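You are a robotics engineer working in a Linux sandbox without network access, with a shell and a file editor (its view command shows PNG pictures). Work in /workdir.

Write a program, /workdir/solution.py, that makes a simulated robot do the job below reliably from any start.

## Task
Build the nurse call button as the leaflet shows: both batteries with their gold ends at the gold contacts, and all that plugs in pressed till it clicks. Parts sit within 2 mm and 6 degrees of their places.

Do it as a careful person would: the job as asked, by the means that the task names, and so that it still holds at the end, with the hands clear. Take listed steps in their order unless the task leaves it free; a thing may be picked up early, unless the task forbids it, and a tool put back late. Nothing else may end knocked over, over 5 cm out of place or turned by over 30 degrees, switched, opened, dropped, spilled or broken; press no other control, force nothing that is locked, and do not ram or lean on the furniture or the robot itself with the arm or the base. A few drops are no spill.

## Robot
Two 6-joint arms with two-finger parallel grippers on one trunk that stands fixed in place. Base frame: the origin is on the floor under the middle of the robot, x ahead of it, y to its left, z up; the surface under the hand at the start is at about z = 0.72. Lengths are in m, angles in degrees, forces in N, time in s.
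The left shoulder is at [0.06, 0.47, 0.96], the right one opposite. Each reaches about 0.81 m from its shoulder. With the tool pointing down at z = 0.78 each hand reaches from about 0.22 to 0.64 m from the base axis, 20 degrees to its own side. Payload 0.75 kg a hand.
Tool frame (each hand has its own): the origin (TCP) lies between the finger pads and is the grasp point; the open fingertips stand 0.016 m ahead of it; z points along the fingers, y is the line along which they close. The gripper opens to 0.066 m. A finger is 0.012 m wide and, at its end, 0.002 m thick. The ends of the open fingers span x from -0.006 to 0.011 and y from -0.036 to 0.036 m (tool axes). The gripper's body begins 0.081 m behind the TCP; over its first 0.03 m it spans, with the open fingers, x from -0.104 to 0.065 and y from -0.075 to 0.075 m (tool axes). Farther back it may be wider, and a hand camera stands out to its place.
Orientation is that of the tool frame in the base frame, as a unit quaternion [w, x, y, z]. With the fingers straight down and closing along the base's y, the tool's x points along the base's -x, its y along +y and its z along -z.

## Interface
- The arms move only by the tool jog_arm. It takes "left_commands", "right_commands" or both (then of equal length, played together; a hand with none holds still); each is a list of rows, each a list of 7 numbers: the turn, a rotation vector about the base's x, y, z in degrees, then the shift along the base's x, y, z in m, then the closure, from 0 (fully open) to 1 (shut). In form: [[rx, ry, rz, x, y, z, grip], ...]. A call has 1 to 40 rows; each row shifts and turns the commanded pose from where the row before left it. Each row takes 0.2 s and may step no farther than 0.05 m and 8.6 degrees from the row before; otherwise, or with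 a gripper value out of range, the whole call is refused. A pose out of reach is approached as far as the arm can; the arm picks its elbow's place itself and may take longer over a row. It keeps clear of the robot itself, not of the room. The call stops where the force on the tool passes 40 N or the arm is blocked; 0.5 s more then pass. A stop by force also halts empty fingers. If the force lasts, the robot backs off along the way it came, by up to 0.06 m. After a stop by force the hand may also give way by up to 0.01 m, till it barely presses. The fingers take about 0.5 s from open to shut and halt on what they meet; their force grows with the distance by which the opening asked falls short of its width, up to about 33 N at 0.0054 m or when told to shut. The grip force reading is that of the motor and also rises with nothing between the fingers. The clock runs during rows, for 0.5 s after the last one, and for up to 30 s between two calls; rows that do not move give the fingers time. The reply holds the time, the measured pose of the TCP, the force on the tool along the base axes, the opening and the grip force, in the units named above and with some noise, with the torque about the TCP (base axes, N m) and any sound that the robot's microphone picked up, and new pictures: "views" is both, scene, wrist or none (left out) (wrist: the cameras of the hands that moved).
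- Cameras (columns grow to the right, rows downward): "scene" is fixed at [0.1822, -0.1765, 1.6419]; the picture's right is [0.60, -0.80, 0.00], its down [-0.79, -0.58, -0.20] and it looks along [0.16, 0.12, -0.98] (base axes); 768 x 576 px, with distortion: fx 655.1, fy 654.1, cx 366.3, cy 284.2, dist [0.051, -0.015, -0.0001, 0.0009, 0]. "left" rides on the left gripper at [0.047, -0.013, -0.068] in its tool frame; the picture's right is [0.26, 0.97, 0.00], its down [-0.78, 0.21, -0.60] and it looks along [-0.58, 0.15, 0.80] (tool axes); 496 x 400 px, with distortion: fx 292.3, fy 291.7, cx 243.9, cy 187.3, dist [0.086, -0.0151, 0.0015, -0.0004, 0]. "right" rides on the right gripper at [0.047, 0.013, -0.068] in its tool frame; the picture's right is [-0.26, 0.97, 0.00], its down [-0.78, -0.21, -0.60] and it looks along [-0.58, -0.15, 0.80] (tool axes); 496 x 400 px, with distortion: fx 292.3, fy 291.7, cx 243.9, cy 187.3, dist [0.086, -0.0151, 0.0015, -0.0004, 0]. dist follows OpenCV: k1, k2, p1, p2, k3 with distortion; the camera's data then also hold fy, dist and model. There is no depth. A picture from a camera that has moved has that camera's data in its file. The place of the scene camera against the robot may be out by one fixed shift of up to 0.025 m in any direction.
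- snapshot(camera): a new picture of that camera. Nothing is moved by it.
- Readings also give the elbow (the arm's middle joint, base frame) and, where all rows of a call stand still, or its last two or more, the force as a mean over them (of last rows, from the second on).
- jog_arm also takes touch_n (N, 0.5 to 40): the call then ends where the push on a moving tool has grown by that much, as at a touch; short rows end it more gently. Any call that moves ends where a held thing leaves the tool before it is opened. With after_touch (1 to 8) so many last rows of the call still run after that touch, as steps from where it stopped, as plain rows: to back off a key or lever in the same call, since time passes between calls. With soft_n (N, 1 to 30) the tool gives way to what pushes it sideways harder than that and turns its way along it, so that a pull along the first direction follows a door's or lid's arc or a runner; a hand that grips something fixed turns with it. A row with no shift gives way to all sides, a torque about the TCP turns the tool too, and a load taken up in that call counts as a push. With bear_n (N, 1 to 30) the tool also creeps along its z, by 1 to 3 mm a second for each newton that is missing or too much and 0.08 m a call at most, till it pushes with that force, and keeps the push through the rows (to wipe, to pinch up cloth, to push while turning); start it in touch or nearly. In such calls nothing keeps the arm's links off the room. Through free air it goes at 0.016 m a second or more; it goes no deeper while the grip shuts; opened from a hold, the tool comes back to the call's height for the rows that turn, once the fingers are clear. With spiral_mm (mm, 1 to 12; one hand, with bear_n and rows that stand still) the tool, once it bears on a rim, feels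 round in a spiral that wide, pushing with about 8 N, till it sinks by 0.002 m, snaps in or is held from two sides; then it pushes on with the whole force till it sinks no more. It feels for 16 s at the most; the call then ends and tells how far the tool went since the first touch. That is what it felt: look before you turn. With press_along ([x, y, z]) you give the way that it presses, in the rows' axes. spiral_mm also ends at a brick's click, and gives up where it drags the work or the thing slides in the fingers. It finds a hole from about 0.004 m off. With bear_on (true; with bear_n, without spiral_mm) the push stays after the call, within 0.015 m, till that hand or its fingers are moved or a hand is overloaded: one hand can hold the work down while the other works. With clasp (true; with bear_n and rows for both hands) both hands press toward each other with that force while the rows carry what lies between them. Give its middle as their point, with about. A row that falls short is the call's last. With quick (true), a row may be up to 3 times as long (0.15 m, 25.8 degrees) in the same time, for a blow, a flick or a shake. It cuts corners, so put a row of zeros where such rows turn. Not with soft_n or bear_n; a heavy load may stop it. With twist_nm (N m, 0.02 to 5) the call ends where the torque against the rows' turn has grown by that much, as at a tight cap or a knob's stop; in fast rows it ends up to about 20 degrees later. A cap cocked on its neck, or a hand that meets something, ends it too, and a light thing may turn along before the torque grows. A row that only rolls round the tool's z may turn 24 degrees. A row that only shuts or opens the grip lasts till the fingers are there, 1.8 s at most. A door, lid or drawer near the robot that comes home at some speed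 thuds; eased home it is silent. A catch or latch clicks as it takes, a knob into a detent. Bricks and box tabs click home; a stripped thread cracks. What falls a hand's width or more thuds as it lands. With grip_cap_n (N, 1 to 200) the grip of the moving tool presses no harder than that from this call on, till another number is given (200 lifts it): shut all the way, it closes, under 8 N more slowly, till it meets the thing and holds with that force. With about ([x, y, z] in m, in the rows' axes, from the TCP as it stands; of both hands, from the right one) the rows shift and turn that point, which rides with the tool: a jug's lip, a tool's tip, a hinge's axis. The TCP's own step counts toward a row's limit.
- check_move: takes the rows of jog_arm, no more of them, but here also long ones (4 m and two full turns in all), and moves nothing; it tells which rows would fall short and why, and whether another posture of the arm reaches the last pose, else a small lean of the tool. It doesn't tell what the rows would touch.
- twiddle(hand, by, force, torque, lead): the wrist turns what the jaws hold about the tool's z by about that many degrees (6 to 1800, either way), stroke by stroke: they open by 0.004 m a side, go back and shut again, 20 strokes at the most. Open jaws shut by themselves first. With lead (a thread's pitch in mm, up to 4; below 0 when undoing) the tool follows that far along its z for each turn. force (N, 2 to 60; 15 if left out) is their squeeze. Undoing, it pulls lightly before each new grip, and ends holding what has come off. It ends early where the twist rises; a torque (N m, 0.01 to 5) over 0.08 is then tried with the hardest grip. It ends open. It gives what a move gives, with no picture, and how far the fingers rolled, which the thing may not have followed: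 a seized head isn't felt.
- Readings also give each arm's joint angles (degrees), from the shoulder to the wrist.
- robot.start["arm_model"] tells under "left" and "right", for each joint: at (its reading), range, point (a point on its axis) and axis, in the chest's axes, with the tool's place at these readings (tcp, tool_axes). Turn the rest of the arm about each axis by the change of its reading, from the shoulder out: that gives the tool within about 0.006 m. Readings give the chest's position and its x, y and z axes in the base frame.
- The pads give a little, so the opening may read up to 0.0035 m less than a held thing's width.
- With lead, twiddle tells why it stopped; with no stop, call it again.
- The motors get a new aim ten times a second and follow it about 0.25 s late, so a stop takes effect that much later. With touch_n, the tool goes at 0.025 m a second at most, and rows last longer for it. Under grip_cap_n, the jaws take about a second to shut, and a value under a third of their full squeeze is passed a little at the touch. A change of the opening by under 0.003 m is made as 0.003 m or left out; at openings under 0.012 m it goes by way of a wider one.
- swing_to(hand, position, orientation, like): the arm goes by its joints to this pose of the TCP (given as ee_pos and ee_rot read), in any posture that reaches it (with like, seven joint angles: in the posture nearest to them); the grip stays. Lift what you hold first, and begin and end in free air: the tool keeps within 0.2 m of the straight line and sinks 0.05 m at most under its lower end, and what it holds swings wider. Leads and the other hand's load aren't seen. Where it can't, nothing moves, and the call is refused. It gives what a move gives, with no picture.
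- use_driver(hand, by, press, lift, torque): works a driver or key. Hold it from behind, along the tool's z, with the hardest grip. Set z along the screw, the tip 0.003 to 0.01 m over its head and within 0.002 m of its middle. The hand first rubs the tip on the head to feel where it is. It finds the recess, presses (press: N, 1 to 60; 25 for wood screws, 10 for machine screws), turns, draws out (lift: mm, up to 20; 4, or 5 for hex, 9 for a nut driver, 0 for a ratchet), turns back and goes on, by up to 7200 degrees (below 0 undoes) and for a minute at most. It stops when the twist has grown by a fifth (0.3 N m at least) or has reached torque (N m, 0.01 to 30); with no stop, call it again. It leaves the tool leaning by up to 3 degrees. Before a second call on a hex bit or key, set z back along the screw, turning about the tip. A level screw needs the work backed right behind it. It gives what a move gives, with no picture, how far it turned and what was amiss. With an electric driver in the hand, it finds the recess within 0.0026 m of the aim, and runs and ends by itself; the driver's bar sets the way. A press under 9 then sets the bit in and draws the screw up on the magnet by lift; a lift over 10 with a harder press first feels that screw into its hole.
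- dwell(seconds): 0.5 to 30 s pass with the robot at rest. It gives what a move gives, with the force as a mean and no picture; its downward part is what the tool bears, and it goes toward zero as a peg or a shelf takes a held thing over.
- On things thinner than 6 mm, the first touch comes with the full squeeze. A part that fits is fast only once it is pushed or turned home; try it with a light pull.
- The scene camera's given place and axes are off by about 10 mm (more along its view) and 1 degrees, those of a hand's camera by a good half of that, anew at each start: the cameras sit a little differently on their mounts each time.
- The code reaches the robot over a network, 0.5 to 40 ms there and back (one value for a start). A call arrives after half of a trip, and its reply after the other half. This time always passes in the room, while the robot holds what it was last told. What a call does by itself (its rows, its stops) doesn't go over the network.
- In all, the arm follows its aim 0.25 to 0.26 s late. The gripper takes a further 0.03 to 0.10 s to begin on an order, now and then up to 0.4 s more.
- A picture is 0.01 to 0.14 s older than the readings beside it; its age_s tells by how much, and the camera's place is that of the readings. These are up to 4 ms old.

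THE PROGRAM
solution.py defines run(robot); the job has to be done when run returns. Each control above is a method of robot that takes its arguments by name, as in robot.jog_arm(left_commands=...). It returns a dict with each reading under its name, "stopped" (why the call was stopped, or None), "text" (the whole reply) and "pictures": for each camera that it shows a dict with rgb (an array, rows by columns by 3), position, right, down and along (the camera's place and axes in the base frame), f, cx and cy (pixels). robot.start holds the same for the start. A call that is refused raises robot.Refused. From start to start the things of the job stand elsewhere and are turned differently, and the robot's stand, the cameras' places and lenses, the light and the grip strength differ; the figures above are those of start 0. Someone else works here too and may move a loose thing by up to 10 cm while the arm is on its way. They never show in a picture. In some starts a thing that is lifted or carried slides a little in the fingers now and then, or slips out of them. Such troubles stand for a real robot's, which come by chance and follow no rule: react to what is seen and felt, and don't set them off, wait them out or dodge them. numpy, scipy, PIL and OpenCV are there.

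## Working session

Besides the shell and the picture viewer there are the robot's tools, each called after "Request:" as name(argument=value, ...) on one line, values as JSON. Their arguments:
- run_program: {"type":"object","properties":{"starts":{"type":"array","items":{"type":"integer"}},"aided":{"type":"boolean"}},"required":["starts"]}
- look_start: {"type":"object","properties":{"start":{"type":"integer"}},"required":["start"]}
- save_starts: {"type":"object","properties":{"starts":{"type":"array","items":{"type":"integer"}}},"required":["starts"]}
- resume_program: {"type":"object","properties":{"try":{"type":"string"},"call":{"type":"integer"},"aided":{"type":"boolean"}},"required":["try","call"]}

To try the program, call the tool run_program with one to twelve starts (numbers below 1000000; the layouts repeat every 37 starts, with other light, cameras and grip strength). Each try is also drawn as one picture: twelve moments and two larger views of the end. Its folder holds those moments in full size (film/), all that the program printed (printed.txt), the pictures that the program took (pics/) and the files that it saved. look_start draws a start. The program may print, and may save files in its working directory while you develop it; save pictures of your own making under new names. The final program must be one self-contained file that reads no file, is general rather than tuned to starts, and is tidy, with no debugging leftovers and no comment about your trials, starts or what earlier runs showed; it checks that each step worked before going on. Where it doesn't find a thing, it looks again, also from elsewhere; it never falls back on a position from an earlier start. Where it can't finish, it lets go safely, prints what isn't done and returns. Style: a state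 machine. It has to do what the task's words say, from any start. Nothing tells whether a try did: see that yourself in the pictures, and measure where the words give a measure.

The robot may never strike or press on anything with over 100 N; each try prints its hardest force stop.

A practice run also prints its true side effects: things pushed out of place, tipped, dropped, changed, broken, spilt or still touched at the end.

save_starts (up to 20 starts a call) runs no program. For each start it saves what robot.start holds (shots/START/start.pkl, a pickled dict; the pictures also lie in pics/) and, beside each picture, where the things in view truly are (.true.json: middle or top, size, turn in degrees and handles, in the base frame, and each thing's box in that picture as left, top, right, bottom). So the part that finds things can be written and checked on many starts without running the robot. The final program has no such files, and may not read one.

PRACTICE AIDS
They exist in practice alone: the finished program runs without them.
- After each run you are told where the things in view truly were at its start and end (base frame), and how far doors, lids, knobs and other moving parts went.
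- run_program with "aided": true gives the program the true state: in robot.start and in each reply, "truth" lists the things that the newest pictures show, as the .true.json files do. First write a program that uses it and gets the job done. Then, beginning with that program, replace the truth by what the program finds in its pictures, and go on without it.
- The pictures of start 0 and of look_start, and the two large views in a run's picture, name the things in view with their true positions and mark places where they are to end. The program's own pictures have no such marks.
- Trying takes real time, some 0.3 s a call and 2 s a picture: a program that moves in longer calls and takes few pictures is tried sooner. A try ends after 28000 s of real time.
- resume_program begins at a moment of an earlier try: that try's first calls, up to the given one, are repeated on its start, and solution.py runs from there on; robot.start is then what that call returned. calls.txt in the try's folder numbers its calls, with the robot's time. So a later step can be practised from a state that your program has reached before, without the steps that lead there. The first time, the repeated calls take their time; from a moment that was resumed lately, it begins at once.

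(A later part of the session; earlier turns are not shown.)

```bash
cd /workdir && cat src/h_scene.py src/i_find.py
```

```text
# ---------------------------------------------------------------- keeping track of the scene

class Scene:
    """Where the things are. A loose thing's pose is kept in the base frame, a held one's in its hand's, and one
    that is fast in its host goes with the host."""

    def __init__(self, rig):
        self.rig, self.belief = rig, rig.belief
        self.things = job_things()
        self.mat, self.leaflet, self.back, *self.parts = self.things
        self.leaflet.place = pose(LEAFLET_PLACE)

    def fast(self, thing):
        return thing is self.leaflet or thing.seated and thing.clicks

    def pose(self, thing):
        if self.fast(thing):
            return self.seat(thing)
        return thing.holder.tool() @ self.belief.value[thing] if thing.holder else self.belief.value[thing]

    def keys(self, thing):
        return self.keys(thing.host) if self.fast(thing) else [thing] + (thing.holder.keys[:-1] if thing.holder else [])

    def seat(self, part):
        return self.pose(part.host) @ part.place

    def centre(self, thing):
        return apply(self.pose(thing), thing.centre)

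    def loose(self):
        return [part for part in self.parts if not part.seated and not part.holder]

    def bodies(self, *without):
        return [(t.solids, self.pose(t)) for t in self.things if t.known and t not in without] + [(PLATFORM, pose())]

    def obstacles(self, *without):
        return self.bodies(self.leaflet, *without) + [(KEEP_OUT, self.pose(self.leaflet))]

    def begin(self, mat):
        self.belief.define(self.mat, lambda: mat, [], spread((16, 16, 3), (0.1, 0.1, 1.5)))
        self.mat.known = self.leaflet.known = True
        self.put(self.back, mat, spread((0.7, 0.7, 0.1), (0.1, 0.1, 0.5)))

    def put(self, thing, T, noise, on=None):
        """Takes the thing to lie at T, as surely as `noise` says against the thing `on` which it rests."""
        on = on or self.mat
        local = inv(self.pose(on)) @ T
        self.let_go(thing)
        self.belief.define(thing, lambda: self.pose(on) @ local, self.keys(on), noise)
        thing.known = True

    def take(self, arm, part, grip):
        """The part is now between the fingers, which have centred it and turned it to face them."""
        self.belief.define(part, lambda: inv(arm.tool()) @ self.pose(part), arm.keys[:-1] + [part], 0)
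        tips = grip.tool @ pose(FINGERTIP)
        held = self.belief.value[part] @ tips
        self.belief.value[part] = nudge(held, gap(pose(FINGERTIP), held) * (0, 1, 0, 1, 0, 1)) @ inv(tips)
        part.holder, arm.held = arm, part
        self.slide(part, 1)

    def slide(self, part, amount):
        """Allows for the held part having slid or turned between the fingers, by about `amount` millimetres."""
        H = self.belief.value[part]
        lever = np.eye(6)
        lever[:3, 3:] = np.cross(np.eye(3), H[:3, 3] - FINGERTIP).T
        self.belief.loosen(part, lever @ spread((0.8, 0.25, 1), (0.3, 0.7, 0.4)) @ lever.T * amount ** 2)

    def let_go(self, part):
        if part.holder:
            self.belief.define(part, lambda: self.pose(part), self.keys(part), 0)
            part.holder.held = part.holder = None

    def jostle(self):
        """Allows for the work having shifted under a push."""
        for thing in (self.mat, self.back, self.parts[0]):
            if thing.known and not thing.holder:
                self.belief.loosen(thing, spread((0.8, 0.8, 0.03), (0.02, 0.02, 0.25)))

    def view(self, arm, picture=None):
        view = View(picture or self.rig.call("snapshot", camera=arm.side)["pictures"][arm.side])
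        view.arm, view.camera = arm, arm.camera()
        view.fingers = finger_solids(arm.gap)
        if arm.calibrations < 3 and arm.opening == WIDEST:
            arm.calibrations += self.calibrate(view)
        view.hide([(view.fingers, arm.tool())])
        return view

    def look(self, arm, tries=3):
        """A new picture, tied to the work board, the back and the circuit board on it."""
        view = self.view(arm)
        marks = [self.mat, self.back] + [part for part in self.parts if part.seated and not part.topples and part.radius > 0.04]
        view.tied = [self.track(view, thing, tries).good for thing in marks]
        view.local = inv(self.pose(self.mat)) @ view.camera
        return view

    def survey(self, arm, tries=4):
        """The same, made ready for finding parts by their colours."""
        view = self.look(arm, tries)
        arm.purple = view.read_colours(self.bodies(), arm.purple)
        return view

    def measure(self, view, solids, others, locate, keys, tries, least=0.5, floor=0.15):
        """Fits solids to the picture, whose pose `locate` gives from the keys, and learns from it if they are there."""
        arm = view.arm
        camera = view.camera = arm.camera()
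        frame, H = self.belief.linearise(lambda: camera @ inv(arm.camera()) @ locate(), {*arm.keys, *keys})
        doubt = H @ self.belief.cov @ H.T + spread(floor, 0.15)
        prior = np.linalg.inv(doubt)
        points = apply(frame @ solids[0].frame, CUBE * solids[0].half)
        draws = np.random.default_rng(0).multivariate_normal(np.zeros(6), doubt, max(tries, 8))
        blur = np.median([norm(view.project(apply(nudge(frame, d) @ inv(frame), points)) - view.project(points))
                          for d in draws])
        reaches = [reach for reach in (24, 14, 8) if reach < 4 * blur + 1] + [5, 3, 2]
        best = Fit(frame)
        for k in range(tries):
            result = fit(view, solids, others, frame, prior, reaches, start=nudge(frame, 1.5 * draws[k] * (k > 0)))
            best = max(best, result, key=lambda option: option.merit)
            if k >= blur - 4 and (best.support > 0.8 or not best.expected):
                break
        step = gap(best.frame, frame)
        best.surprise = np.sqrt(step @ prior @ step)
        plain = best.support > 0.75 and best.found > 50
        best.good = best.support >= least and best.found >= 10 and (best.surprise < 6 or plain)
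        if best.good:
            if best.surprise > 4:
                self.belief.doubt(H, step, prior)
            pull = best.information @ step + (prior @ step if best.surprise <= 4 else 0)
            self.belief.update(H, best.information, pull, spread(floor, 0.15))
            view.camera = arm.camera()
        return best

    def track(self, view, thing, tries=6):
        solids, own, floor = (MAT + BACK[:1], self.back, 0.8) if thing is self.mat else (thing.solids, thing, 0.15)
        others = self.bodies(thing, own) + [(view.fingers, view.arm.tool())]
        return self.measure(view, solids, others, lambda: self.pose(thing), self.keys(thing), tries, floor=floor)

    def calibrate(self, view):
        """Finds how the camera sits on its hand from the outlines of the open fingers."""
        arm = view.arm
        backdrop = [([box("table", 0, 0, (300, 310), 3000, 3000)], arm.camera())]
        return self.measure(view, view.fingers, backdrop, arm.tool, [], tries=40, least=0.75).good


# ---------------------------------------------------------------- finding things

FIELD, CELL = np.array([[-360, -216], [360, 124]]) * MM, 2 * MM
FIELD_GRID = np.stack(np.meshgrid(*[np.arange(low, high, CELL) for low, high in FIELD.T], [0.0]), -1)[:, :, 0]
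ALONG_LEAFLET = np.arange(-0.29, 0.29, CELL)
FOUND, CERTAIN = 0.85, 1.5
SPINS_OF_RADIO = pose(RADIO[0].frame[:3, 3]) @ turns(4, rot_y) @ pose(-RADIO[0].frame[:3, 3])


def find_work_board(view):
    """The work board's frame from a picture of the whole table, as the place where a rectangle of its size is
    most purple against its surroundings; None if its edges are not there."""
    height, cell = TABLE_HEIGHT + MAT_THICKNESS * MM, 5 * MM
    purple = np.clip(tints(view.rgb)[..., 1:].sum(2), -0.2, 0.6)
    grid = np.stack([*np.meshgrid(*[np.arange(-0.7, 0.7, cell)] * 2), np.zeros((280, 280))], -1)
    inner = np.rint(2 * MAT[0].half[:2] / cell).astype(int)
    best, middle = -np.inf, None
    for yaw in np.arange(-180, 0, 2.5) * DEG:
        frame = pose((0.4, 0, height), rot_z(yaw))
        flat = view.sample(view.project(apply(frame, grid)), purple)
        score = 2 * cv2.boxFilter(flat, -1, tuple(inner), normalize=False) - cv2.boxFilter(flat, -1, tuple(inner + 16), normalize=False)
        score -= np.median(flat) * (2 * inner.prod() - (inner + 16).prod())
        if score.max() > best:
            best, middle = score.max(), frame @ pose(grid.reshape(-1, 3)[score.argmax()])
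    frame = middle @ pose(-MAT[0].frame[:3, 3] * (1, 1, 0))
    result = fit(view, MAT, [], frame, np.linalg.inv(spread(15, (1, 1, 3))), (14, 8, 5, 3))
    level = pose((*result.frame[:2, 3], height), rot_z(np.arctan2(result.frame[1, 0], result.frame[0, 0])))
    return level if result.support > 0.4 else None


def leaflet_votes(scene, view):
    """How much the picture speaks for paper rather than table at each place along the leaflet's foot."""
    sheet = scene.pose(scene.mat) @ pose(LEAFLET_PLACE) @ LEAFLET[0].frame
    points = apply(sheet, np.stack(np.meshgrid(ALONG_LEAFLET, 0, np.arange(-0.14, -0.09, 0.005)), -1)[0])
    seen = view.sees(points.reshape(-1, 3), []).reshape(points.shape[:2])
    return ((view.sample(view.project(points), view.unlike[PAINT["table"]]) - 0.5) * seen).mean(1)


def place_leaflet(scene, votes):
    shifts = np.arange(-0.06, 0.06, CELL)
    fits = (np.abs(ALONG_LEAFLET - shifts[:, None]) < LEAFLET[0].half[0]) @ votes - np.abs(shifts)
    scene.leaflet.place = pose(LEAFLET_PLACE + (shifts[fits.argmax()], 0, 0))


class Ground:
    """How high the known things stand above the work board's top, over the field where parts may lie."""

    def __init__(self, scene, *without):
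        self.frame = scene.pose(scene.mat)
        eye = apply(self.frame, 100 * UP)
        ways = apply(self.frame, FIELD_GRID).reshape(-1, 3) - eye
        depth = cast(scene.bodies(scene.leaflet, *without)[:-1], eye, unit(ways))[0]
        self.height = np.maximum(norm(ways) - depth, -MAT_THICKNESS * MM).reshape(FIELD_GRID.shape[:2])

    def under(self, points):
        cells = np.rint((apply(inv(self.frame), points)[:, :2] - FIELD[0]) / CELL).astype(int)
        column, row = np.clip(cells, 0, np.array(self.height.shape[::-1]) - 1).T
        return self.height[row, column] + self.frame[2, 3]

    def rest(self, part, centre, turn):
        """How high the middle of a part that is so turned comes to lie, and whether the ground is level there."""
        offsets = (part.points - part.centre) @ turn.T
        inner, outer = self.under(centre + offsets * 0.6), self.under(centre + offsets + 4 * MM * unit(offsets))
        return (inner - offsets[:, 2]).max(), np.ptp(outer) < 2 * MM


def attitudes(part):
    """The different ways in which a part may lie: its turns, how unusual they are, and whether it lies on a face."""
    ways = {0: 0, 12: 0.3}
    if part.topples:
        ways = {0: 0, 90: 0.15, 28: 0.25, 62: 0.3} | ({} if part.shiny else {180: 0.15, 118: 0.3, 152: 0.3})
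    alike = SPINS_OF_RADIO @ part.alike[:, None] if part.shiny else part.alike
    known = np.zeros((0, 9))
    for angle, oddness in ways.items():
        fresh = []
        for R in (spin @ rot(angle * DEG) for rot in (rot_x, rot_y) for spin in turns(24)[:, :3, :3]):
            if not len(known) or (known @ R.ravel()).max() < 1 + 2 * np.cos(8 * DEG):
                fresh.append(R)
                known = np.vstack([known, (R @ alike[..., :3, :3]).reshape(-1, 9)])
        yield fresh, oddness, angle % 90 == 0


class Patch:
    """The piece of a picture round a spot: how much each pixel speaks for each paint, and the ray through the
    middle of those that speak for the part."""

    def __init__(self, scene, view, part, spot):
        view.camera = scene.pose(scene.mat) @ view.local
        self.view, self.part, self.eye = view, part, view.camera[:3, 3]
        self.others = scene.bodies(part) + [(view.fingers, view.camera @ inv(scene.belief.value[view.arm.mount]))]
        far, self.aim = norm(spot - self.eye), unit(spot - self.eye)
        steps = np.linspace(-1, 1, 44) * (1.3 * part.radius + 12 * MM) / far
        side = unit(np.cross(self.aim, view.camera[:3, 1]))
        self.rays = unit(self.aim + steps[:, None, None] * side + steps[:, None] * np.cross(self.aim, side)).reshape(-1, 3)
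        pixels = view.project(self.eye + self.rays)
        depth, behind, _ = cast(self.others, self.eye, self.rays)
        self.free = view.shows(pixels, 0) & (depth > far - part.radius - 10 * MM)
        self.gain = np.maximum(view.evidence(pixels, behind), -0.3 if part.shiny else -1) * self.free
        likely = np.maximum(self.gain[part.paints].max(0) - 0.15, 0)
        for margin in (10, 8, 6, 4, 3, 3):
            weight = likely * (norm(self.rays - self.aim) < (part.radius + margin * MM) / far)
            self.aim = unit(weight @ self.rays + 1e-6 * self.aim)
        self.mass, self.ring = weight.sum(), 2 * np.pi * part.radius * view.focal[0] / far / 3

    def compare(self, T):
        """How well the part at T fills the pixels that speak for it, and the ray that its middle should be on."""
        paint = cast([(self.part.solids, T)], self.eye, self.rays)[1]
        covered = np.flatnonzero((paint >= 0) & self.free)
        own = covered[np.isin(paint[covered], self.part.paints)]
        middle = unit(apply(T, self.part.centre) - self.eye)
        if len(own) < 8:
            return 0, middle
        fill = 2 * self.gain[paint[covered], covered].sum() / (len(covered) + self.mass + 10)
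        return fill, unit(middle + self.aim - unit(self.rays[own].sum(0)))


def crossing(eyes, rays, height, weight):
    """The point nearest to these lines of sight, drawn toward the given height."""
    across = np.eye(3) - rays[:, :, None] * rays[:, None]
    return np.linalg.solve(across.sum(0) + weight * np.outer(UP, UP), np.einsum("nij,nj->i", across, eyes) + weight * height * UP)


class Guess:
    """One way in which a part may lie at a spot, and how well that explains the pictures."""

    def __init__(self, patches, ground, spot, turn, oddness, flat):
        self.patches, self.oddness, self.flat, part = patches, oddness, flat, patches[0].part
        eyes, rays = np.array([(patch.eye, patch.aim) for patch in patches]).swapaxes(0, 1)
        for _ in range(3):
            height, level = ground.rest(part, spot, turn)
            self.sure = level and flat
            spot = crossing(eyes, rays, height, 9 if self.sure else 0.05)
            self.pose = pose(spot - turn @ part.centre, turn)
            fills, rays = map(np.array, zip(*[patch.compare(self.pose) for patch in patches]))
        self.merit = fills.mean()

    def noise(self, shift, yaw):
        lean = (0.7 if self.sure else 3) if self.flat else 10
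        return spread((shift, shift, 0.5 if self.sure else 3), (lean, lean, yaw))

    def refine(self):
        """Fits the outline to one picture after the other, and rates the guess by edges and colours together."""
        part = self.patches[0].part
        prior, scores, self.poses = np.linalg.inv(self.noise(3 + part.radius / MM / 8, 10)), [], []
        for patch in self.patches:
            result = fit(patch.view, part.solids, patch.others, self.pose, prior, (8, 5, 3, 3))
            self.pose, prior = result.frame, np.linalg.inv(np.linalg.inv(prior + result.information) + spread(0.9, 0.4))
            scores.append(result.agreement / max(patch.ring, 10) + patch.compare(self.pose)[0])
            self.poses.append(self.pose)
        self.merit = np.mean(scores) - self.oddness / len(scores)
        return self

    def face_socket(self):
        """The radio's four long faces have the same outline: turns it so that its foot is the face that shows a
        dark socket, or else the lowest one that no picture shows to be blank."""
        signs = [[socket_sign(patch.view, T @ spin) for patch, T in zip(self.patches, self.poses)] for spin in SPINS_OF_RADIO]
        self.pose = self.pose @ SPINS_OF_RADIO[np.argmax(np.sum(signs, 1) + 0.2 * (self.pose @ SPINS_OF_RADIO)[:, 2, 2])]
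        self.signs = signs


def socket_sign(view, T):
    """From -1 to 1, how much a picture speaks for a socket in the foot of a radio at T: by a dark dip both along
    and across that face."""
    facing = -unit(view.camera[:3, 3] - T[:3, 3]) @ T[:3, 2]
    x, y = np.meshgrid(np.arange(-4.5, 4.6, 0.5), np.arange(-8.5, 8.6, 0.5))
    pixels = view.project(apply(T, np.stack([x, y, 0 * x], -1) * MM))
    if facing < 0.3 or not view.shows(pixels).all():
        return 0
    level = np.log(view.sample(pixels).mean(2) + 8)
    dips = [min(line[:4].max(), line[-4:].max()) - line[3:-3].min() for line in (level[8:-8].mean(0), level[:, 6:-6].mean(1))]
    return np.clip(min(dips) / 0.15 - 1, -1, 1) * min(facing / 0.6, 1)


def identify(scene, part, views, spot):
    """The best guess at how the part lies near the spot, or None if its colours are not there."""
    patches = [patch for patch in (Patch(scene, view, part, spot) for view in views) if patch.mass > 8]
    if not patches:
        return None
    ground, chosen = Ground(scene, part, *[other for other in scene.loose() if other.topples]), []
    for choices, *kind in attitudes(part):
        guesses = sorted((Guess(patches, ground, spot, turn, *kind) for turn in choices), key=lambda guess: -guess.merit)
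        chosen += [guess.refine() for guess in guesses[:len(patches) + 1]]
    best = max((guess.refine() for guess in sorted(chosen, key=lambda guess: guess.merit)[-4:]), key=lambda guess: guess.merit)
    if part.shiny:
        best.face_socket()
    best.chosen = chosen
    return best


def locate(scene, part, views, spot, least=FOUND):
    """Looks for the part near the spot, and takes it to lie there if the pictures bear that out."""
    guess = identify(scene, part, views, spot)
    if guess is None or guess.merit < least:
        return False
    scene.put(part, guess.pose, guess.noise(2, 4))
    part.flat, part.sure = guess.flat, guess.sure
    return True


def sightings(scene, view, part, unexplained):
    """The spots where the picture shows the part's colours although nothing known has them there."""
    grid = apply(scene.pose(scene.mat), FIELD_GRID + UP * part.centre[2])
    pixels = view.project(grid)
    flat = view.sample((pixels - 0.5) / 2, unexplained[part.paints].max(0).clip(0, 1)) * view.shows(pixels, 0)
    score = cv2.GaussianBlur(flat * ((grid - view.camera[:3, 3]) @ view.camera[:3, 2] > 0), (0, 0), part.radius / CELL / 2)
    spots = []
    while score.max() > 0.12 and len(spots) < 3:
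        spot = grid.reshape(-1, 3)[score.argmax()]
        score[norm(grid - spot) < 2 * part.radius + 5 * MM] = 0
        if all(norm(spot - wrong) > 0.012 for wrong in part.ruled_out):
            spots.append(spot)
    return spots


def review(scene, view, *settled):
    """Brings the loose parts up to date with a picture: those that should show in it, and those that do so anew."""
    view.hide([(view.fingers, view.arm.tool()), (LEAFLET, scene.pose(scene.leaflet))])
    parts = sorted((part for part in scene.loose() if part not in settled), key=lambda part: (part.shiny, -part.radius))
    for part in [part for part in parts if part.known]:
        centre = scene.centre(part)
        if view.sees(centre + 0.6 * part.radius * np.c_[CUBE[::2, :2], np.zeros(4)], scene.bodies(part)).all():
            part.known = locate(scene, part, [view], centre, FOUND / 2)
            if part.known:
                parts.remove(part)
    unexplained = None
    for part in sorted(parts, key=lambda part: part.known):
        if unexplained is None:
            pixels, _, behind = view.render(scene.bodies())
            unexplained = view.evidence(pixels, behind)
        if any(locate(scene, part, [view], spot, CERTAIN if part.known else FOUND)
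               for spot in sightings(scene, view, part, unexplained)):
            unexplained = None
```

```bash
cd /workdir && cat src/j_plan.py
```

```text
# ---------------------------------------------------------------- choosing poses and ways

BODY_POINTS = skin(HAND_BODY, 14 * MM)
BOUND_POINTS, BOUND_CORNERS = skin(HAND_BOUNDS, 20 * MM), skin(HAND_BOUNDS, 1)
LOOK_TURNS = np.array([pose(turn=rot_z(yaw * DEG) @ rot_y(pitch * DEG) @ rot_x(roll * DEG) @ DOWN)
                       for yaw in range(0, 360, 15) for pitch in range(-50, 51, 10) for roll in range(-24, 25, 12)])
HEADROOM = 0.038


@functools.lru_cache(maxsize=64)
def hand_points(opening_mm):
    """Points on the hand, and the room that each needs beyond itself."""
    fingers = finger_solids(opening_mm * MM)
    points = np.vstack([skin(fingers[::2], 3 * MM), skin(fingers[1::2], 10 * MM), BODY_POINTS])
    return points, 0.4 * MM + 0.05 * norm((points - FINGERTIP) * (1, 0.5, 1))


def on_platform(points, berth):
    return ((points[..., 0] < PLATFORM_FRONT + berth) & (points[..., 2] < PLATFORM_TOP + berth)).any(-1)


def barred(arm, q):
    """Whether these joint readings would bring the hand too near the robot's own platform."""
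    return on_platform(apply(arm_pose(arm.shoulder, q + sag(q)), BOUND_POINTS), arm.berth)


def lean(tools):
    return np.pi - tilt(tools)


def strain(arm, tools):
    """What it costs the arm to hold these tool poses; infinite where it can't."""
    q = arm.solve(tools)
    room = np.minimum(q - JOINT_LOW, JOINT_HIGH - q) / DEG
    cost = (np.clip(1 - room / (10, 6, 10, 50, 15, 15), 0, 1) ** 2 * (1, 4, 2, 2, 1, 1)).sum(-1)
    slant = np.arccos(np.clip(-tools[..., 2, :3] @ arm.belief.value[arm.mount][:3, 2], -1, 1))
    cost += (lean(tools) / (35 * DEG)) ** 2 + (np.maximum(slant - 40 * DEG, 0) / (15 * DEG)) ** 2
    corners = BOUND_CORNERS @ tools[..., :3, :3].swapaxes(-1, -2) + tools[..., None, :3, 3]
    fine = (room > 0).all(-1) & (lean(tools) < 60 * DEG) & ~on_platform(corners, -15 * MM)
    return np.where(fine, cost + 0.3 * (q[..., 5] / np.pi) ** 2, np.inf)


def clearance(bodies, tool, opening, lifts=(0, 0.008, 0.02, 0.04)):
    """The room to spare for the hand at this pose and on its way down to it."""
    points, margin = hand_points(round(opening / MM))
    points = apply(tool, points)
    return (distances(bodies, np.vstack([points + UP * lift for lift in lifts])) - np.tile(margin, len(lifts))).min()


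def cheapest(costs, extra, most, limit=np.inf):
    """The index with the least cost plus `extra(index)`, which is dear to reckon, and that sum."""
    best, least = None, limit
    for index in np.argsort(costs)[:most]:
        if costs[index] >= least:
            break
        total = costs[index] + extra(index)
        if total < least:
            best, least = index, total
    return best, least if best is not None else np.inf


def best_pose(arm, tools, opening, bodies, costs=0, most=24):
    """Which of these tool poses suits the arm best and leaves the hand room, and its cost."""
    def crowding(index):
        room = -1 if barred(arm, arm.solve(tools[index])) else clearance(bodies, tools[index], opening)
        return np.inf if room < 0 else 3 * max(1 - room / (3 * MM), 0) ** 2

    return cheapest(strain(arm, tools) + costs, crowding, most)


def gaping(grip, slack):
    return min(grip.width + 2 * slack, WIDEST)


def aslant(part, tools):
    """What it costs to push a part home with these tool poses."""
    return (lean(tools) / (17 * DEG)) ** 2 * part.clicks


class Carry:
    """The cheapest plan to take a part to one of the `targets` with one hand and one grip. `fees` gives what each
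    target costs with the tool at a given pose; `luck` shuffles the choice after a setback."""

    def __init__(self, scene, part, targets, fees, luck, limit=np.inf):
        bodies, sources = scene.obstacles(part), scene.pose(part) @ part.alike
        options, bounds, chosen = [], [], {}
        for arm in scene.rig.arms:
            for grip in part.grips:
                spins = luck(len(sources))
                picking = strain(arm, sources @ grip.tool) + spins
                if picking.min() < np.inf:
                    fee = fees(targets @ grip.tool) + grip.cost + luck(None)
                    options.append((arm, grip, spins, fee))
                    bounds.append(picking.min() + (strain(arm, targets @ grip.tool) + fee).min())

        def hindrance(index):
            arm, grip, spins, fee = options[index]
            source, cost = best_pose(arm, sources @ grip.tool, gaping(grip, 3.5 * MM), bodies, spins)
            if source is None:
                return np.inf
            chosen[index] = arm, grip, part.alike[source]
            return cost + best_pose(arm, targets @ grip.tool, gaping(grip, 2 * MM), bodies, fee)[1] - bounds[index]

        index, self.cost = cheapest(np.array(bounds), hindrance, 400, limit)
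        self.arm, self.grip, self.spin = chosen.get(index, (None,) * 3)


def free_spots(scene, part):
    """Places on the work board, well apart, where the part can be set down clear of everything else."""
    ground = Ground(scene, part)
    free = (np.abs(ground.height) < MM) & (FIELD_GRID[..., 1] < 0.06)
    room = cv2.distanceTransform(free.astype(np.uint8), cv2.DIST_L2, 5) * CELL - 0.8 * part.radius
    grid = apply(ground.frame, FIELD_GRID)
    score = np.where(room > 8 * MM, np.minimum(room, 0.03) - 0.05 * norm(grid - scene.seat(part)[:3, 3]), -np.inf)
    spots = []
    while score.max() > -np.inf and len(spots) < 14:
        spots.append(grid.reshape(-1, 3)[score.argmax()])
        score[norm(grid - spots[-1]) < 0.055] = -np.inf
    return spots


def rests(scene, part):
    """Poses in which the part may be set down for a new grip, and what it would cost to go on from each."""
    bodies, seats, onward = scene.obstacles(part), scene.seat(part) @ part.alike, []
    for arm in scene.rig.arms:
        for grip in (grip for grip in part.grips if lean(grip.tool) < 46 * DEG and grip.cost < 4.5):
            tools = seats @ grip.tool
            onward.append((best_pose(arm, tools, gaping(grip, 2 * MM), bodies, aslant(part, tools) + grip.cost, 4)[1], arm, grip))
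    onward = sorted(onward, key=lambda option: option[0])[:40]
    ways = [(np.eye(3), 0)]
    if part.topples and tilt(scene.pose(part)) > 20 * DEG:
        ways += [(rot(sign * angle * DEG), fee) for rot in (rot_x, rot_y) for sign in (-1, 1)
                 for angle, fee in ((14, 1.2), (90, 9))]
    targets, fees = [], []
    for spot in free_spots(scene, part):
        upright = pose(spot) @ turns(24)
        later = np.min([cost + strain(arm, upright[:, None] @ part.alike @ grip.tool).min(1) for cost, arm, grip in onward], 0)
        for turn, fee in ways:
            points = (part.points - part.centre) @ turn.T
            targets.append(upright @ pose(-turn @ part.centre - UP * points[:, 2].min(), turn))
            fees.append(np.minimum(later, 25) + fee)
    return np.vstack(targets), np.concatenate(fees)


def vantage(scene, arms, spot, distance, direction=UP):
    """An arm and a pose for its tool from which its camera sees the spot, from about that distance and direction."""
    bodies, floor, options, costs = scene.obstacles(), scene.pose(scene.mat)[2, 3], [], []
    for arm in arms:
        mount = scene.belief.value[arm.mount]
        for aim, stretch in itertools.product((-0.25, 0), (1, 1.2, 1.5)):
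            ray = mount[:3, :3] @ unit(np.array([0, aim, 1]))
            tools = LOOK_TURNS.copy()
            tools[:, :3, 3] = spot - tools[:, :3, :3] @ (mount[:3, 3] + ray * distance * stretch)
            askew = norm(tools[:, :3, :3] @ ray + unit(direction)) / 0.3
            cost = 0.4 * strain(arm, tools) + askew ** 2 + 4 * (stretch - 1) + 0.5 * norm(arm.solve(tools) - arm.joints)
            costs.append(np.where(tools[:, 2, 3] > floor + HEADROOM + 0.016, cost, np.inf))
            options += [(arm, tool) for tool in tools]

    def hindrance(index):
        arm, tool = options[index]
        eye, points = apply(tool, scene.belief.value[arm.mount][:3, 3]), apply(tool, hand_points(round(WIDEST / MM))[0])
        if barred(arm, arm.solve(tool)) or points[:, 2].min() < floor + HEADROOM or distances(bodies, points).min() < 0.016:
            return np.inf
        return 6 * (cast(bodies, eye, unit(spot - eye)[None])[0][0] < norm(spot - eye) - 0.025)

    index, _ = cheapest(np.concatenate(costs), hindrance, 1500)
    if index is None:
        raise Trouble("no hand can look there")
    return options[index]


def parking(arm):
    return pose(arm.shoulder + (0.2, 0, -0.01), DOWN)


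def between(a, b):
    """Joint readings from a to b that keep the wrist on a straight line and turn the hand evenly."""
    ends = [pose(apply(arm_pose(0, q), -HAND * UP) + HAND * UP) for q in (a, b)]
    count = int(max(norm(gap(*ends)) / 0.025, *np.abs(b - a) / (np.array([3.5, 3.5, 3.5, 6, 6, 7]) * DEG))) + 2
    path, straight = np.linspace(a, b, count), arm_joints(0, np.linspace(*ends, count))
    path[:, 4] = np.clip(path[:, 4] + (path - straight)[:, 1:3].sum(1), JOINT_LOW[4] - JOINT_SPARE[4], JOINT_HIGH[4] + JOINT_SPARE[4])
    path[:, :3] = straight[:, :3]
    return path


def route(scene, arm, goal):
    """Joint readings that take the tool to `goal`: up, across at a height that clears everything, and down."""
    here, floor = arm.tool(), scene.pose(scene.mat)[2, 3]
    points = hand_points(round(arm.opening / MM))[0][::2]
    if arm.held:
        points = np.vstack([points, apply(scene.belief.value[arm.held], arm.held.points)])
    bodies = scene.obstacles(arm.held)
    lows = [apply(T, points)[:, 2].min() for T in (here, goal)]
    for height in max(floor + HEADROOM + 4 * MM, min(lows)) + np.array([0, 0.015, 0.03, 0.05, 0.08, 0.12, 0.16, 0.2]):
        ends = [raised(T, max(height - low, 0)) for T, low in zip((here, goal), lows)]
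        across = between(*[arm.reach(T) for T in ends])
        swept = np.vstack([apply(arm.tool(q), points) for q in across])
        room = min(0.012, *(distances(bodies, apply(T, points)).min() - MM for T in ends))
        if (swept[:, 2].min() > floor + HEADROOM - 2 * MM and distances(bodies, swept).min() > max(room, 4 * MM)
                and not any(barred(arm, q) for q in across[1:-1])):
            down = [arm.reach(nudge(ends[1], gap(goal, ends[1]) * k / 4)) for k in range(5) if lows[1] < height]
            return arm.line(ends[0], 0.015) + list(across) + down
    raise Trouble(f"there is no free way for the {arm.side} arm")


def go(scene, arm, goal):
    if not arm.anchored:
        clear = max(scene.pose(scene.mat)[2, 3] + 0.09 - arm.tool()[2, 3], 0)
        arm.rise(clear)
        arm.anchor(raised(arm.tool(), 0.01))
    arm.follow(route(scene, arm, goal))


def park(scene, arm):
    if norm(gap(parking(arm), arm.tool())[:3]) > 0.04:
        go(scene, arm, parking(arm))


def travel(scene, arm, goal):
    """Takes one arm's tool to `goal`, with the other arm out of the way."""
    for other in scene.rig.arms:
        if other is not arm:
            park(scene, other)
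    go(scene, arm, goal)
```

```bash
cd /workdir && cat src/k_job.py; cat devlog.py
```

```text
# ---------------------------------------------------------------- the job

MOST_SETBACKS = 14
GRIP_FORCES, FINGERTIP_FORCES = (4, 8, 12, 16, 19, 22, 25, 27), (5, 10, 15, 20, 24, 28, 31, 34)
PRESS_OPENING = 8 * MM


class Job:
    """The state machine. Each state is a method that returns the next one; any Trouble leads to `recover`."""

    def __init__(self, robot):
        self.rig = Rig(robot)
        self.scene, self.random = Scene(self.rig), np.random.default_rng(0)
        self.arm, self.part, self.grip, self.target, self.direct = self.rig.arms[0], None, None, None, True
        self.setbacks = self.relays = self.misses = self.presses = 0
        self.surveyed = False

    def run(self):
        state = self.get_ready
        while state:
            try:
                state = state()
            except Trouble as trouble:
                print(f"Setback: {trouble}.")
                self.setbacks += 1
                if isinstance(trouble, Slip) and self.arm.held:
                    self.lose()
                state = self.recover if self.setbacks <= MOST_SETBACKS else self.finish

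    # ---- states

    def get_ready(self):
        for arm in self.rig.arms:
            self.scene.view(arm, self.rig.robot.start["pictures"][arm.side])
        return self.find_board

    def find_board(self):
        """Looks from above; failing that, again with the arms drawn back, and then with the hands' cameras."""
        camera = ("scene", "scene", "left", "right")[self.setbacks % 4]
        for arm in self.rig.arms if self.setbacks else ():
            arm.anchor(parking(arm))
        mat = find_work_board(View(self.rig.call("snapshot", camera=camera)["pictures"][camera]))
        if mat is None:
            raise Trouble(f"the {camera} camera does not show the work board")
        self.scene.begin(mat)
        return self.survey

    def survey(self):
        """Each hand looks over its half of the work board, which also shows how its joint readings err."""
        scene, votes = self.scene, 0
        for arm, side in zip(self.rig.arms, (-1, 1)):
            tied = 0
            for x, y, distance in ((0.2, -0.05, 0.29), (0.1, -0.11, 0.24), (0.02, 0, 0.19)):
                view = self.observe(apply(scene.pose(scene.mat), (side * x, y, 0)), distance, arms=[arm], tries=30)
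                if any(view.tied):
                    tied, votes = tied + 1, votes + leaflet_votes(scene, view)
                    place_leaflet(scene, votes)
                    review(scene, view)
            if not tied:
                raise Trouble(f"the {arm.side} hand does not find the work board")
        self.surveyed = True
        return self.next_part

    def next_part(self):
        part = next((part for part in self.scene.parts if not part.seated), None)
        if part is not self.part:
            self.part, self.setbacks, self.relays, self.presses = part, 0, 0, 0
        return self.finish if part is None else self.examine if part.known else self.search

    def search(self):
        """Looks over the field for the part, first round the place where it last was."""
        scene, part = self.scene, self.part
        grid = apply(scene.pose(scene.mat), FIELD_GRID[5::10, 5::10])
        unseen = np.ones(grid.shape[:2])
        if part in scene.belief.value:
            unseen += 8 * np.exp(-(norm(grid - scene.centre(part)) / 0.1) ** 2)
        for _ in range(7):
            best = cv2.GaussianBlur(unseen, (0, 0), 3, borderType=cv2.BORDER_CONSTANT).argmax()
            view = self.observe(grid.reshape(-1, 3)[best], 0.21, self.askew(0.25))
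            review(scene, view)
            if part.known:
                return self.examine
            unseen[view.sees(grid.reshape(-1, 3), scene.bodies(), 25).reshape(unseen.shape)] *= 0.05
        part.ruled_out.clear()
        self.setbacks += 2
        raise Trouble(f"the {part.name} is nowhere to be seen")

    def examine(self):
        """Looks at the part from nearby, and from two more sides where its attitude is not plain."""
        scene, part = self.scene, self.part
        spot, distance = scene.centre(part), 0.125 + part.radius
        views = [self.observe(spot, distance, self.askew(0.12 * min(self.setbacks, 3)))]
        if not locate(scene, part, views, spot):
            part.known = False
            part.ruled_out.append(spot)
            review(scene, views[0])
            raise Trouble(f"the {part.name} is not where it was")
        review(scene, views[0], part)
        T = scene.pose(part)
        if part.shiny or not part.sure or tilt(T) > 20 * DEG:
            axis = unit(T[:3, 2 if tilt(T) > 20 * DEG and tilt(T) < 160 * DEG else 0] * (1, 1, 0))
            views += [self.observe(scene.centre(part), distance, UP + side * 0.85 * axis) for side in (-1, 1)]
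            if not locate(scene, part, views, scene.centre(part)):
                raise Trouble(f"it is not clear how the {part.name} lies")
        scene.track(views[-1], part)
        return self.decide

    def decide(self):
        """Is the part home, in its place but not yet pushed home, or still to be fetched?"""
        part = self.part
        aside, height, angle = self.offset()
        if part.clicked and aside < 6 * MM and height < 5 * MM:
            part.seated = height < 2.5 * MM or self.presses > 0
        elif not part.clicks:
            part.seated = aside < 1.6 * MM and height < 2 * MM and angle < 4 * DEG
        elif aside < 3 * MM and height < 5 * MM and angle < 15 * DEG:
            part.seated = self.presses >= 4
        else:
            return self.plan
        return self.next_part if part.seated else self.press if part.clicks else self.plan

    def plan(self):
        """Chooses hand and grip: straight to the part's place, or by way of a rest where it can be taken anew."""
        scene, part = self.scene, self.part
        luck = functools.partial(self.random.exponential, 0.4 * min(self.setbacks, 5))
        doubt, detour = 0 if part.flat else 2.5, 2 + 4 * self.relays
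        carry = Carry(scene, part, scene.seat(part) @ part.alike, lambda tools: aslant(part, tools) + doubt, luck)
        self.direct = True
        if carry.cost > detour + 3:
            targets, fees = rests(scene, part)
            relay = Carry(scene, part, targets, lambda tools: fees + detour, luck, carry.cost)
            if relay.arm:
                carry, self.direct = relay, False
        if not carry.arm:
            raise Trouble(f"no hand can take the {part.name} as it lies")
        self.arm, self.grip, self.misses = carry.arm, carry.grip, 0
        scene.belief.value[part] = scene.pose(part) @ carry.spin
        return self.pick

    def pick(self):
        scene, part, arm, grip = self.scene, self.part, self.arm, self.grip

        def above(height):
            return raised(scene.pose(part) @ grip.tool, height)

        top = apply(scene.pose(part), part.points)[:, 2].max() - apply(above(0), FINGERTIP)[2]
        arm.opening = WIDEST
        travel(scene, arm, above(top + 0.035))
        self.watch()
        openings = [gaping(grip, slack * MM) for slack in (7, 5, 3.5)]
        arm.opening = next((o for o in openings if clearance(scene.obstacles(part), above(0), o) > MM), openings[-1])
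        arm.move(above(top + 0.007))
        self.watch()
        arm.settle(above(top + 0.003), 0.9 * MM)
        arm.move(above(0), 0.004)
        if norm(arm.settle(above(0), 0.6 * MM, 5)) > 3 * MM:
            raise Trouble(f"the fingers do not get round the {part.name}")
        arm.grip(max(grip.width - 7 * MM, 0))
        scene.take(arm, part, grip)
        if not self.holding():
            self.release()
            raise Trouble(f"the fingers did not close on the {part.name} as they should")
        arm.rise(0.03)
        return self.deliver

    def deliver(self):
        """Chooses where the part goes, as it now sits in the hand."""
        scene, part, arm = self.scene, self.part, self.arm
        self.watch()
        hold, opening, bodies = inv(scene.belief.value[part]), gaping(self.grip, 0.5 * MM), scene.obstacles(part)
        if self.direct and self.misses < 3:
            tools = scene.seat(part) @ part.alike @ hold
            index, _ = best_pose(arm, tools, opening, bodies, aslant(part, tools))
            if index is not None:
                self.target = part.alike[index]
                return self.insert
        targets, fees = rests(scene, part)
        index, _ = best_pose(arm, targets @ hold, gaping(self.grip, 2 * MM), bodies, fees, 400)
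        if index is None:
            raise Trouble(f"there is no place to set the {part.name} down")
        self.target = inv(scene.pose(scene.mat)) @ targets[index]
        return self.set_down

    def set_down(self):
        scene, arm = self.scene, self.arm

        def above(height):
            return raised(scene.pose(scene.mat) @ self.target, height) @ inv(scene.belief.value[self.part])

        travel(scene, arm, above(0.015))
        self.watch()
        arm.settle(above(0.004), MM, 3)
        arm.press(above(0), (2,), lambda: False)
        self.release()
        self.relays += 1
        self.setbacks += 1
        return self.examine

    def insert(self):
        scene, part, arm = self.scene, self.part, self.arm
        shift = pose(self.askew(0.5 * MM * (self.misses > 0)) - UP)

        def above(height):
            return shift @ raised(scene.seat(part) @ self.target, height) @ inv(scene.belief.value[part])

        if not self.misses:
            travel(scene, arm, above(part.entry + 0.028))
            self.watch()
        arm.move(above(part.entry + 0.005), 0.006)
        self.watch()
        if norm(arm.settle(above(part.entry + 1.2 * MM), 0.35 * MM)[:2]) > 2.5 * MM:
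            raise Trouble(f"the {part.name} cannot be lined up with its place")
        self.push(above(min(part.entry - 2.5 * MM, 3.5 * MM) * part.clicks), GRIP_FORCES if part.clicks else (3, 6))
        if not part.clicked:
            self.watch()
            if self.offset()[1] > (4.5 if part.clicks else 3) * MM:
                self.misses += 1
                raise Trouble(f"the {part.name} did not go in")
        self.release()
        return self.check

    def press(self):
        """Pushes the part home with the fingertips."""
        scene, part = self.scene, self.part
        x = (0, 0.55, -0.45)[self.presses % 3] * part.radius * (not part.topples)
        top = part.points[norm(part.points[:, :2]) > 0.49 * PRESS_OPENING, 2].max()
        touches = np.array([grip.tool for grip in grips(0, (x / MM, 0, top / MM), range(0, 360, 15), lean=54)])
        tools, bodies = scene.seat(part) @ touches, scene.obstacles(part)
        (index, _), arm = min(((best_pose(arm, tools, PRESS_OPENING, bodies, aslant(part, tools), 200), arm)
                               for arm in self.rig.arms), key=lambda option: option[0][1])
        self.presses += 1
        if index is None:
            raise Trouble(f"no hand can press the {part.name}")
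        height = max(self.offset()[1], 0)
        self.arm, arm.opening = arm, PRESS_OPENING
        travel(scene, arm, raised(tools[index], height + 0.015))
        scene.look(arm)
        arm.settle(raised(scene.seat(part) @ touches[index], height + 0.005), 0.6 * MM)
        self.push(scene.seat(part) @ touches[index], FINGERTIP_FORCES)
        arm.rise(0.03)
        return self.check

    def check(self):
        """Looks whether the part that the hand has just left sits in its place."""
        scene, part, arm = self.scene, self.part, self.arm
        arm.grip(WIDEST, 0.03)
        height = 0 if part.clicked or not part.clicks else np.clip(self.offset()[1], 0, part.entry)
        scene.put(part, raised(scene.seat(part), height), spread((0.6, 0.6, 2), 1.5), part.host)
        part.flat = part.sure = False
        return self.decide if scene.track(scene.look(arm), part, 10).good else self.examine

    def recover(self):
        """Gets the hand clear of the work and takes the job up again."""
        if not self.surveyed:
            return self.find_board
        arm = self.arm
        low = self.scene.pose(self.scene.mat)[2, 3] + 0.06 - apply(arm.tool(), FINGERTIP)[2]
        if low > 0:
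            arm.rise(min(low, 0.015) if arm.held else low)
        return self.deliver if arm.held else self.next_part

    def finish(self):
        for step in (self.put_away, *[functools.partial(park, self.scene, arm) for arm in self.rig.arms]):
            for _ in range(3 * self.surveyed):
                try:
                    step()
                    break
                except Trouble as trouble:
                    print(f"Setback: {trouble}.")
        left = [part.name for part in self.scene.parts if not part.seated]
        silent = [part.name for part in self.scene.parts if part.seated and part.clicks and not part.clicked]
        print(f"Not done: {', '.join(left)} not fitted." if left else "The call button is built.")
        if silent:
            print(f"Not sure: no click was heard from {', '.join(silent)}.")

    # ---- steps that the states share

    def observe(self, spot, distance, direction=UP, arms=None, tries=4):
        self.arm, tool = vantage(self.scene, arms or self.rig.arms, spot, distance, direction)
        self.arm.opening = WIDEST
        travel(self.scene, self.arm, tool)
        return self.scene.survey(self.arm, tries)

    def askew(self, amount):
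        return UP + self.random.normal(0, amount, 3) * (1, 1, 0)

    def watch(self):
        """Looks where the part is now, before the fingers or between them."""
        scene, part = self.scene, self.part
        if part.holder and not self.holding(4 * MM):
            raise Slip(f"the {part.name} is no longer in the hand")
        view = scene.look(self.arm)
        for amount in (0.7, 4):
            if part.holder:
                scene.slide(part, amount)
            else:
                scene.belief.loosen(part, spread((amount, amount, amount / 3), (0, 0, amount)))
            if scene.track(view, part, 10).good:
                return
        if not part.holder:
            raise Trouble(f"the {part.name} is not where it was")

    def holding(self, tolerance=2.2 * MM):
        return abs(self.arm.gap + 1.1 * MM - self.grip.width) < tolerance

    def offset(self):
        """How far the part is beside and above its place, and how far it is turned from it."""
        part, T = self.part, self.scene.pose(self.part)
        seats = self.scene.seat(part) @ part.alike
        seat = seats[np.argmax((seats[:, :3, :3] * T[:3, :3]).sum((1, 2)))]
        shift, turn = apply(T, part.centre) - apply(seat, part.centre), gap(T, seat)[3:]
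        return norm(shift[:2]), shift[2], norm(turn * (1, 1, len(part.alike) < 24) * (len(part.alike) != 36, 1, 1))

    def push(self, T, forces):
        clicks = self.rig.clicks
        try:
            self.arm.press(T, forces, lambda: self.rig.clicks > clicks)
        finally:
            self.part.clicked |= self.rig.clicks > clicks
            self.scene.jostle()

    def release(self):
        self.scene.let_go(self.part)
        self.arm.grip(gaping(self.grip, 2.5 * MM))
        self.arm.rise(0.032)

    def lose(self):
        """Takes a part that has left the fingers to lie below them."""
        scene, part = self.scene, self.part
        centre, turn = scene.centre(part), scene.pose(part)[:3, :3]
        centre[2] = min(centre[2], Ground(scene, part).rest(part, centre, turn)[0])
        scene.put(part, pose(centre - turn @ part.centre, turn), spread(5, 5))

    def put_away(self):
        if self.arm.held:
            self.direct = False
            self.deliver()()


def run(robot):
    Job(robot).run()


# ======== development only
import pickle,time,traceback,copy
np.set_printoptions(precision=1,suppress=True,linewidth=200)
LOG=open('log.txt','w'); SHOTS=[]; IDS=[]; STATE={'calls':0,'clock':0,'truth':{},'t0':time.time(),'setbacks':[]}
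NAMES={'circuit board':'circuit board','round buzzer':'buzzer','signal lamp':'lamp','radio module':'radio','push switch':'switch','battery cell':'battery','call unit cover':'cover','lamp lens':'lens','round call key':'key','call unit back':'back','call button leaflet':'leaflet'}
def log(*a): builtins.print("%4.0f"%STATE["clock"],*a,file=LOG,flush=True)
import builtins
def print(*a):
    log('PRINT',*a)
    if not a[0].startswith('Setback'): builtins.print(*a)
    else: STATE['setbacks'].append(a[0])
def g6(A,B):
    g=gap(A,B); return f'{g[:3]/MM} {g[3:]/DEG}'
_call=Rig.call
def call(self,control,**k):
    r=_call(self,control,**k); STATE['calls']+=1; STATE['clock']=r.get('clock',STATE['clock']); STATE['reply']=r
    if r.get('stopped') or r.get('heard') or 'out of reach' in r.get('text',''): log('   #%d'%STATE['calls'],r.get('stopped'),r.get('heard'),[l[:200] for l in r['text'].split('\n') if 'out of reach' in l])
    T=r.get('truth') or []
    for n in {t['name'] for t in T}: STATE['truth'][NAMES.get(n,n)]=[{k:v for k,v in t.items() if k!='box'} for t in T if t['name']==n]
    return r
Rig.call=call
def vs_truth(sc,part,T=None):
    tr=STATE['truth']; T=sc.pose(part) if T is None else T; c=apply(inv(sc.pose(sc.back)),apply(T,part.centre)); M=inv(sc.pose(sc.back))@T
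    s='U%s tilt %.0f yaw %.0f'%(c/MM,tilt(M)/DEG,np.arctan2(M[1,0],M[0,0])/DEG)
    if part.name in tr and 'back' in tr:
        b=tr['back'][0]; U=pose((*b['centre'][:2],.729),rot_z(b['yaw']*DEG)); t=min(tr[part.name],key=lambda t:norm(apply(inv(U),t['centre'])-c))
        s+=' | err %s tilt %s yaw %.0f'%((c-apply(inv(U),t['centre']))/MM,t['tilt'],(t['yaw']-b['yaw']+180)%360-180)
    return s
def snap(sc): return dict(poses={i:sc.pose(t) for i,t in enumerate(sc.things) if t.known},seated=[i for i,t in enumerate(sc.things) if t.seated])
_view=Scene.view
def view(self,arm,picture=None):
    v=_view(self,arm,picture); v.n=len(SHOTS); SHOTS.append(dict(call=STATE['calls'] if picture is None else 0,side=arm.side,gap=arm.gap,joints=arm.joints,camera=v.camera,tool=arm.tool(),fits=[],purple=arm.purple,truth=dict(STATE['truth']),**snap(self))); return v
Scene.view=view
_cal=Scene.calibrate
def cal(self,view):
    g=_cal(self,view); log('   fingers',view.arm.side,g); return g
Scene.calibrate=cal
_track=Scene.track
def track(self,view,thing,*a,**k):
    T=self.pose(thing); f=_track(self,view,thing,*a,**k); s=SHOTS[view.n]
    s.update(camera=view.camera,tool=view.arm.tool(),**snap(self)); s['fits'].append((self.things.index(thing),f.good,f.support))
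    if f.expected: log('   v%d %s'%(view.n,thing.name),'ok' if f.good else 'BAD','%d/%d s%.1f'%(f.found,f.expected,f.surprise),g6(f.frame,T))
    return f
Scene.track=track
_identify=identify
def identify(scene,part,views,spot):
    t=time.process_time(); g=_identify(scene,part,views,spot)
    IDS.append(dict(part=scene.things.index(part),views=[(v.n,v.local) for v in views],spot=spot,truth=dict(STATE['truth']),merit=g and g.merit,pose=g and g.pose,**snap(scene)))
    log('    id%d'%(len(IDS)-1),part.name,[v.n for v in views],'none' if g is None else 'merit %.2f odd %.2f sure %d %s'%(g.merit,g.oddness,g.sure,vs_truth(scene,part,g.pose)),'%.1fs'%(time.process_time()-t)); return g
_settle=Arm.settle
def settle(self,T,*a,**k):
    e0=apply(T,FINGERTIP)-apply(self.tool(),FINGERTIP); c=STATE['calls']; m=_settle(self,T,*a,**k); log('   settle',e0/MM,'->',m/MM,gap(T,self.tool())[3:]/DEG,STATE['calls']-c); return m
Arm.settle=settle
_press=Arm.press
def press(self,T,forces,done):
    it=iter(forces); f0=np.array(STATE['reply'].get(self.side+'_force',np.zeros(3)))
    def d():
        log('     push',next(it,None),g6(self.tool()@pose(FINGERTIP),T@pose(FINGERTIP)),'F',np.array(STATE['reply'][self.side+'_force']),'gap %.1f'%(self.gap/MM)); return done()
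    _press(self,T,forces,d); d()
Arm.press=press
_carry=Carry.__init__
def carry(self,scene,part,targets,*a):
    t=time.process_time(); _carry(self,scene,part,targets,*a); g=self.grip
    log('   carry',len(targets),'cost %.1f'%self.cost,self.arm and (self.arm.side,'w%.0f'%(g.width/MM),'z in part',g.tool[:3,2],'lean at pick %.0f'%(lean(scene.pose(part)@self.spin@g.tool)/DEG)),'%.1fs'%(time.process_time()-t))
Carry.__init__=carry
def wrap(name):
    f=getattr(Job,name)
    def g(self):
        p=self.part; log('==' if name in('next_part','finish') else '-',name,p and p.name,self.arm.side,'#%d'%STATE['calls'],'cpu %.0f'%time.process_time(),vs_truth(self.scene,p) if p and p.known and name in('decide','deliver') else '',np.array(self.offset())/(MM,MM,DEG) if name=='decide' else '',g6(self.scene.belief.value[p]@self.grip.tool@pose(FINGERTIP),pose(FINGERTIP)) if p and p.holder else ''); return f(self)
    setattr(Job,name,g)
for n in 'get_ready find_board survey next_part search examine decide plan pick deliver set_down insert press check recover finish'.split(): wrap(n)
def dump():
    pickle.dump((SHOTS,IDS),open('shots.pkl','wb')); m='calls %d pics %d real %.0f cpu %.0f setbacks %d'%(STATE['calls'],len(SHOTS),time.time()-STATE['t0'],time.process_time(),len(STATE['setbacks'])); log(m); builtins.print(m)
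def run(robot):
    try: Job(robot).run()
    except Exception: log(traceback.format_exc()); builtins.print('CRASH',traceback.format_exc()[-300:])
    dump()
```

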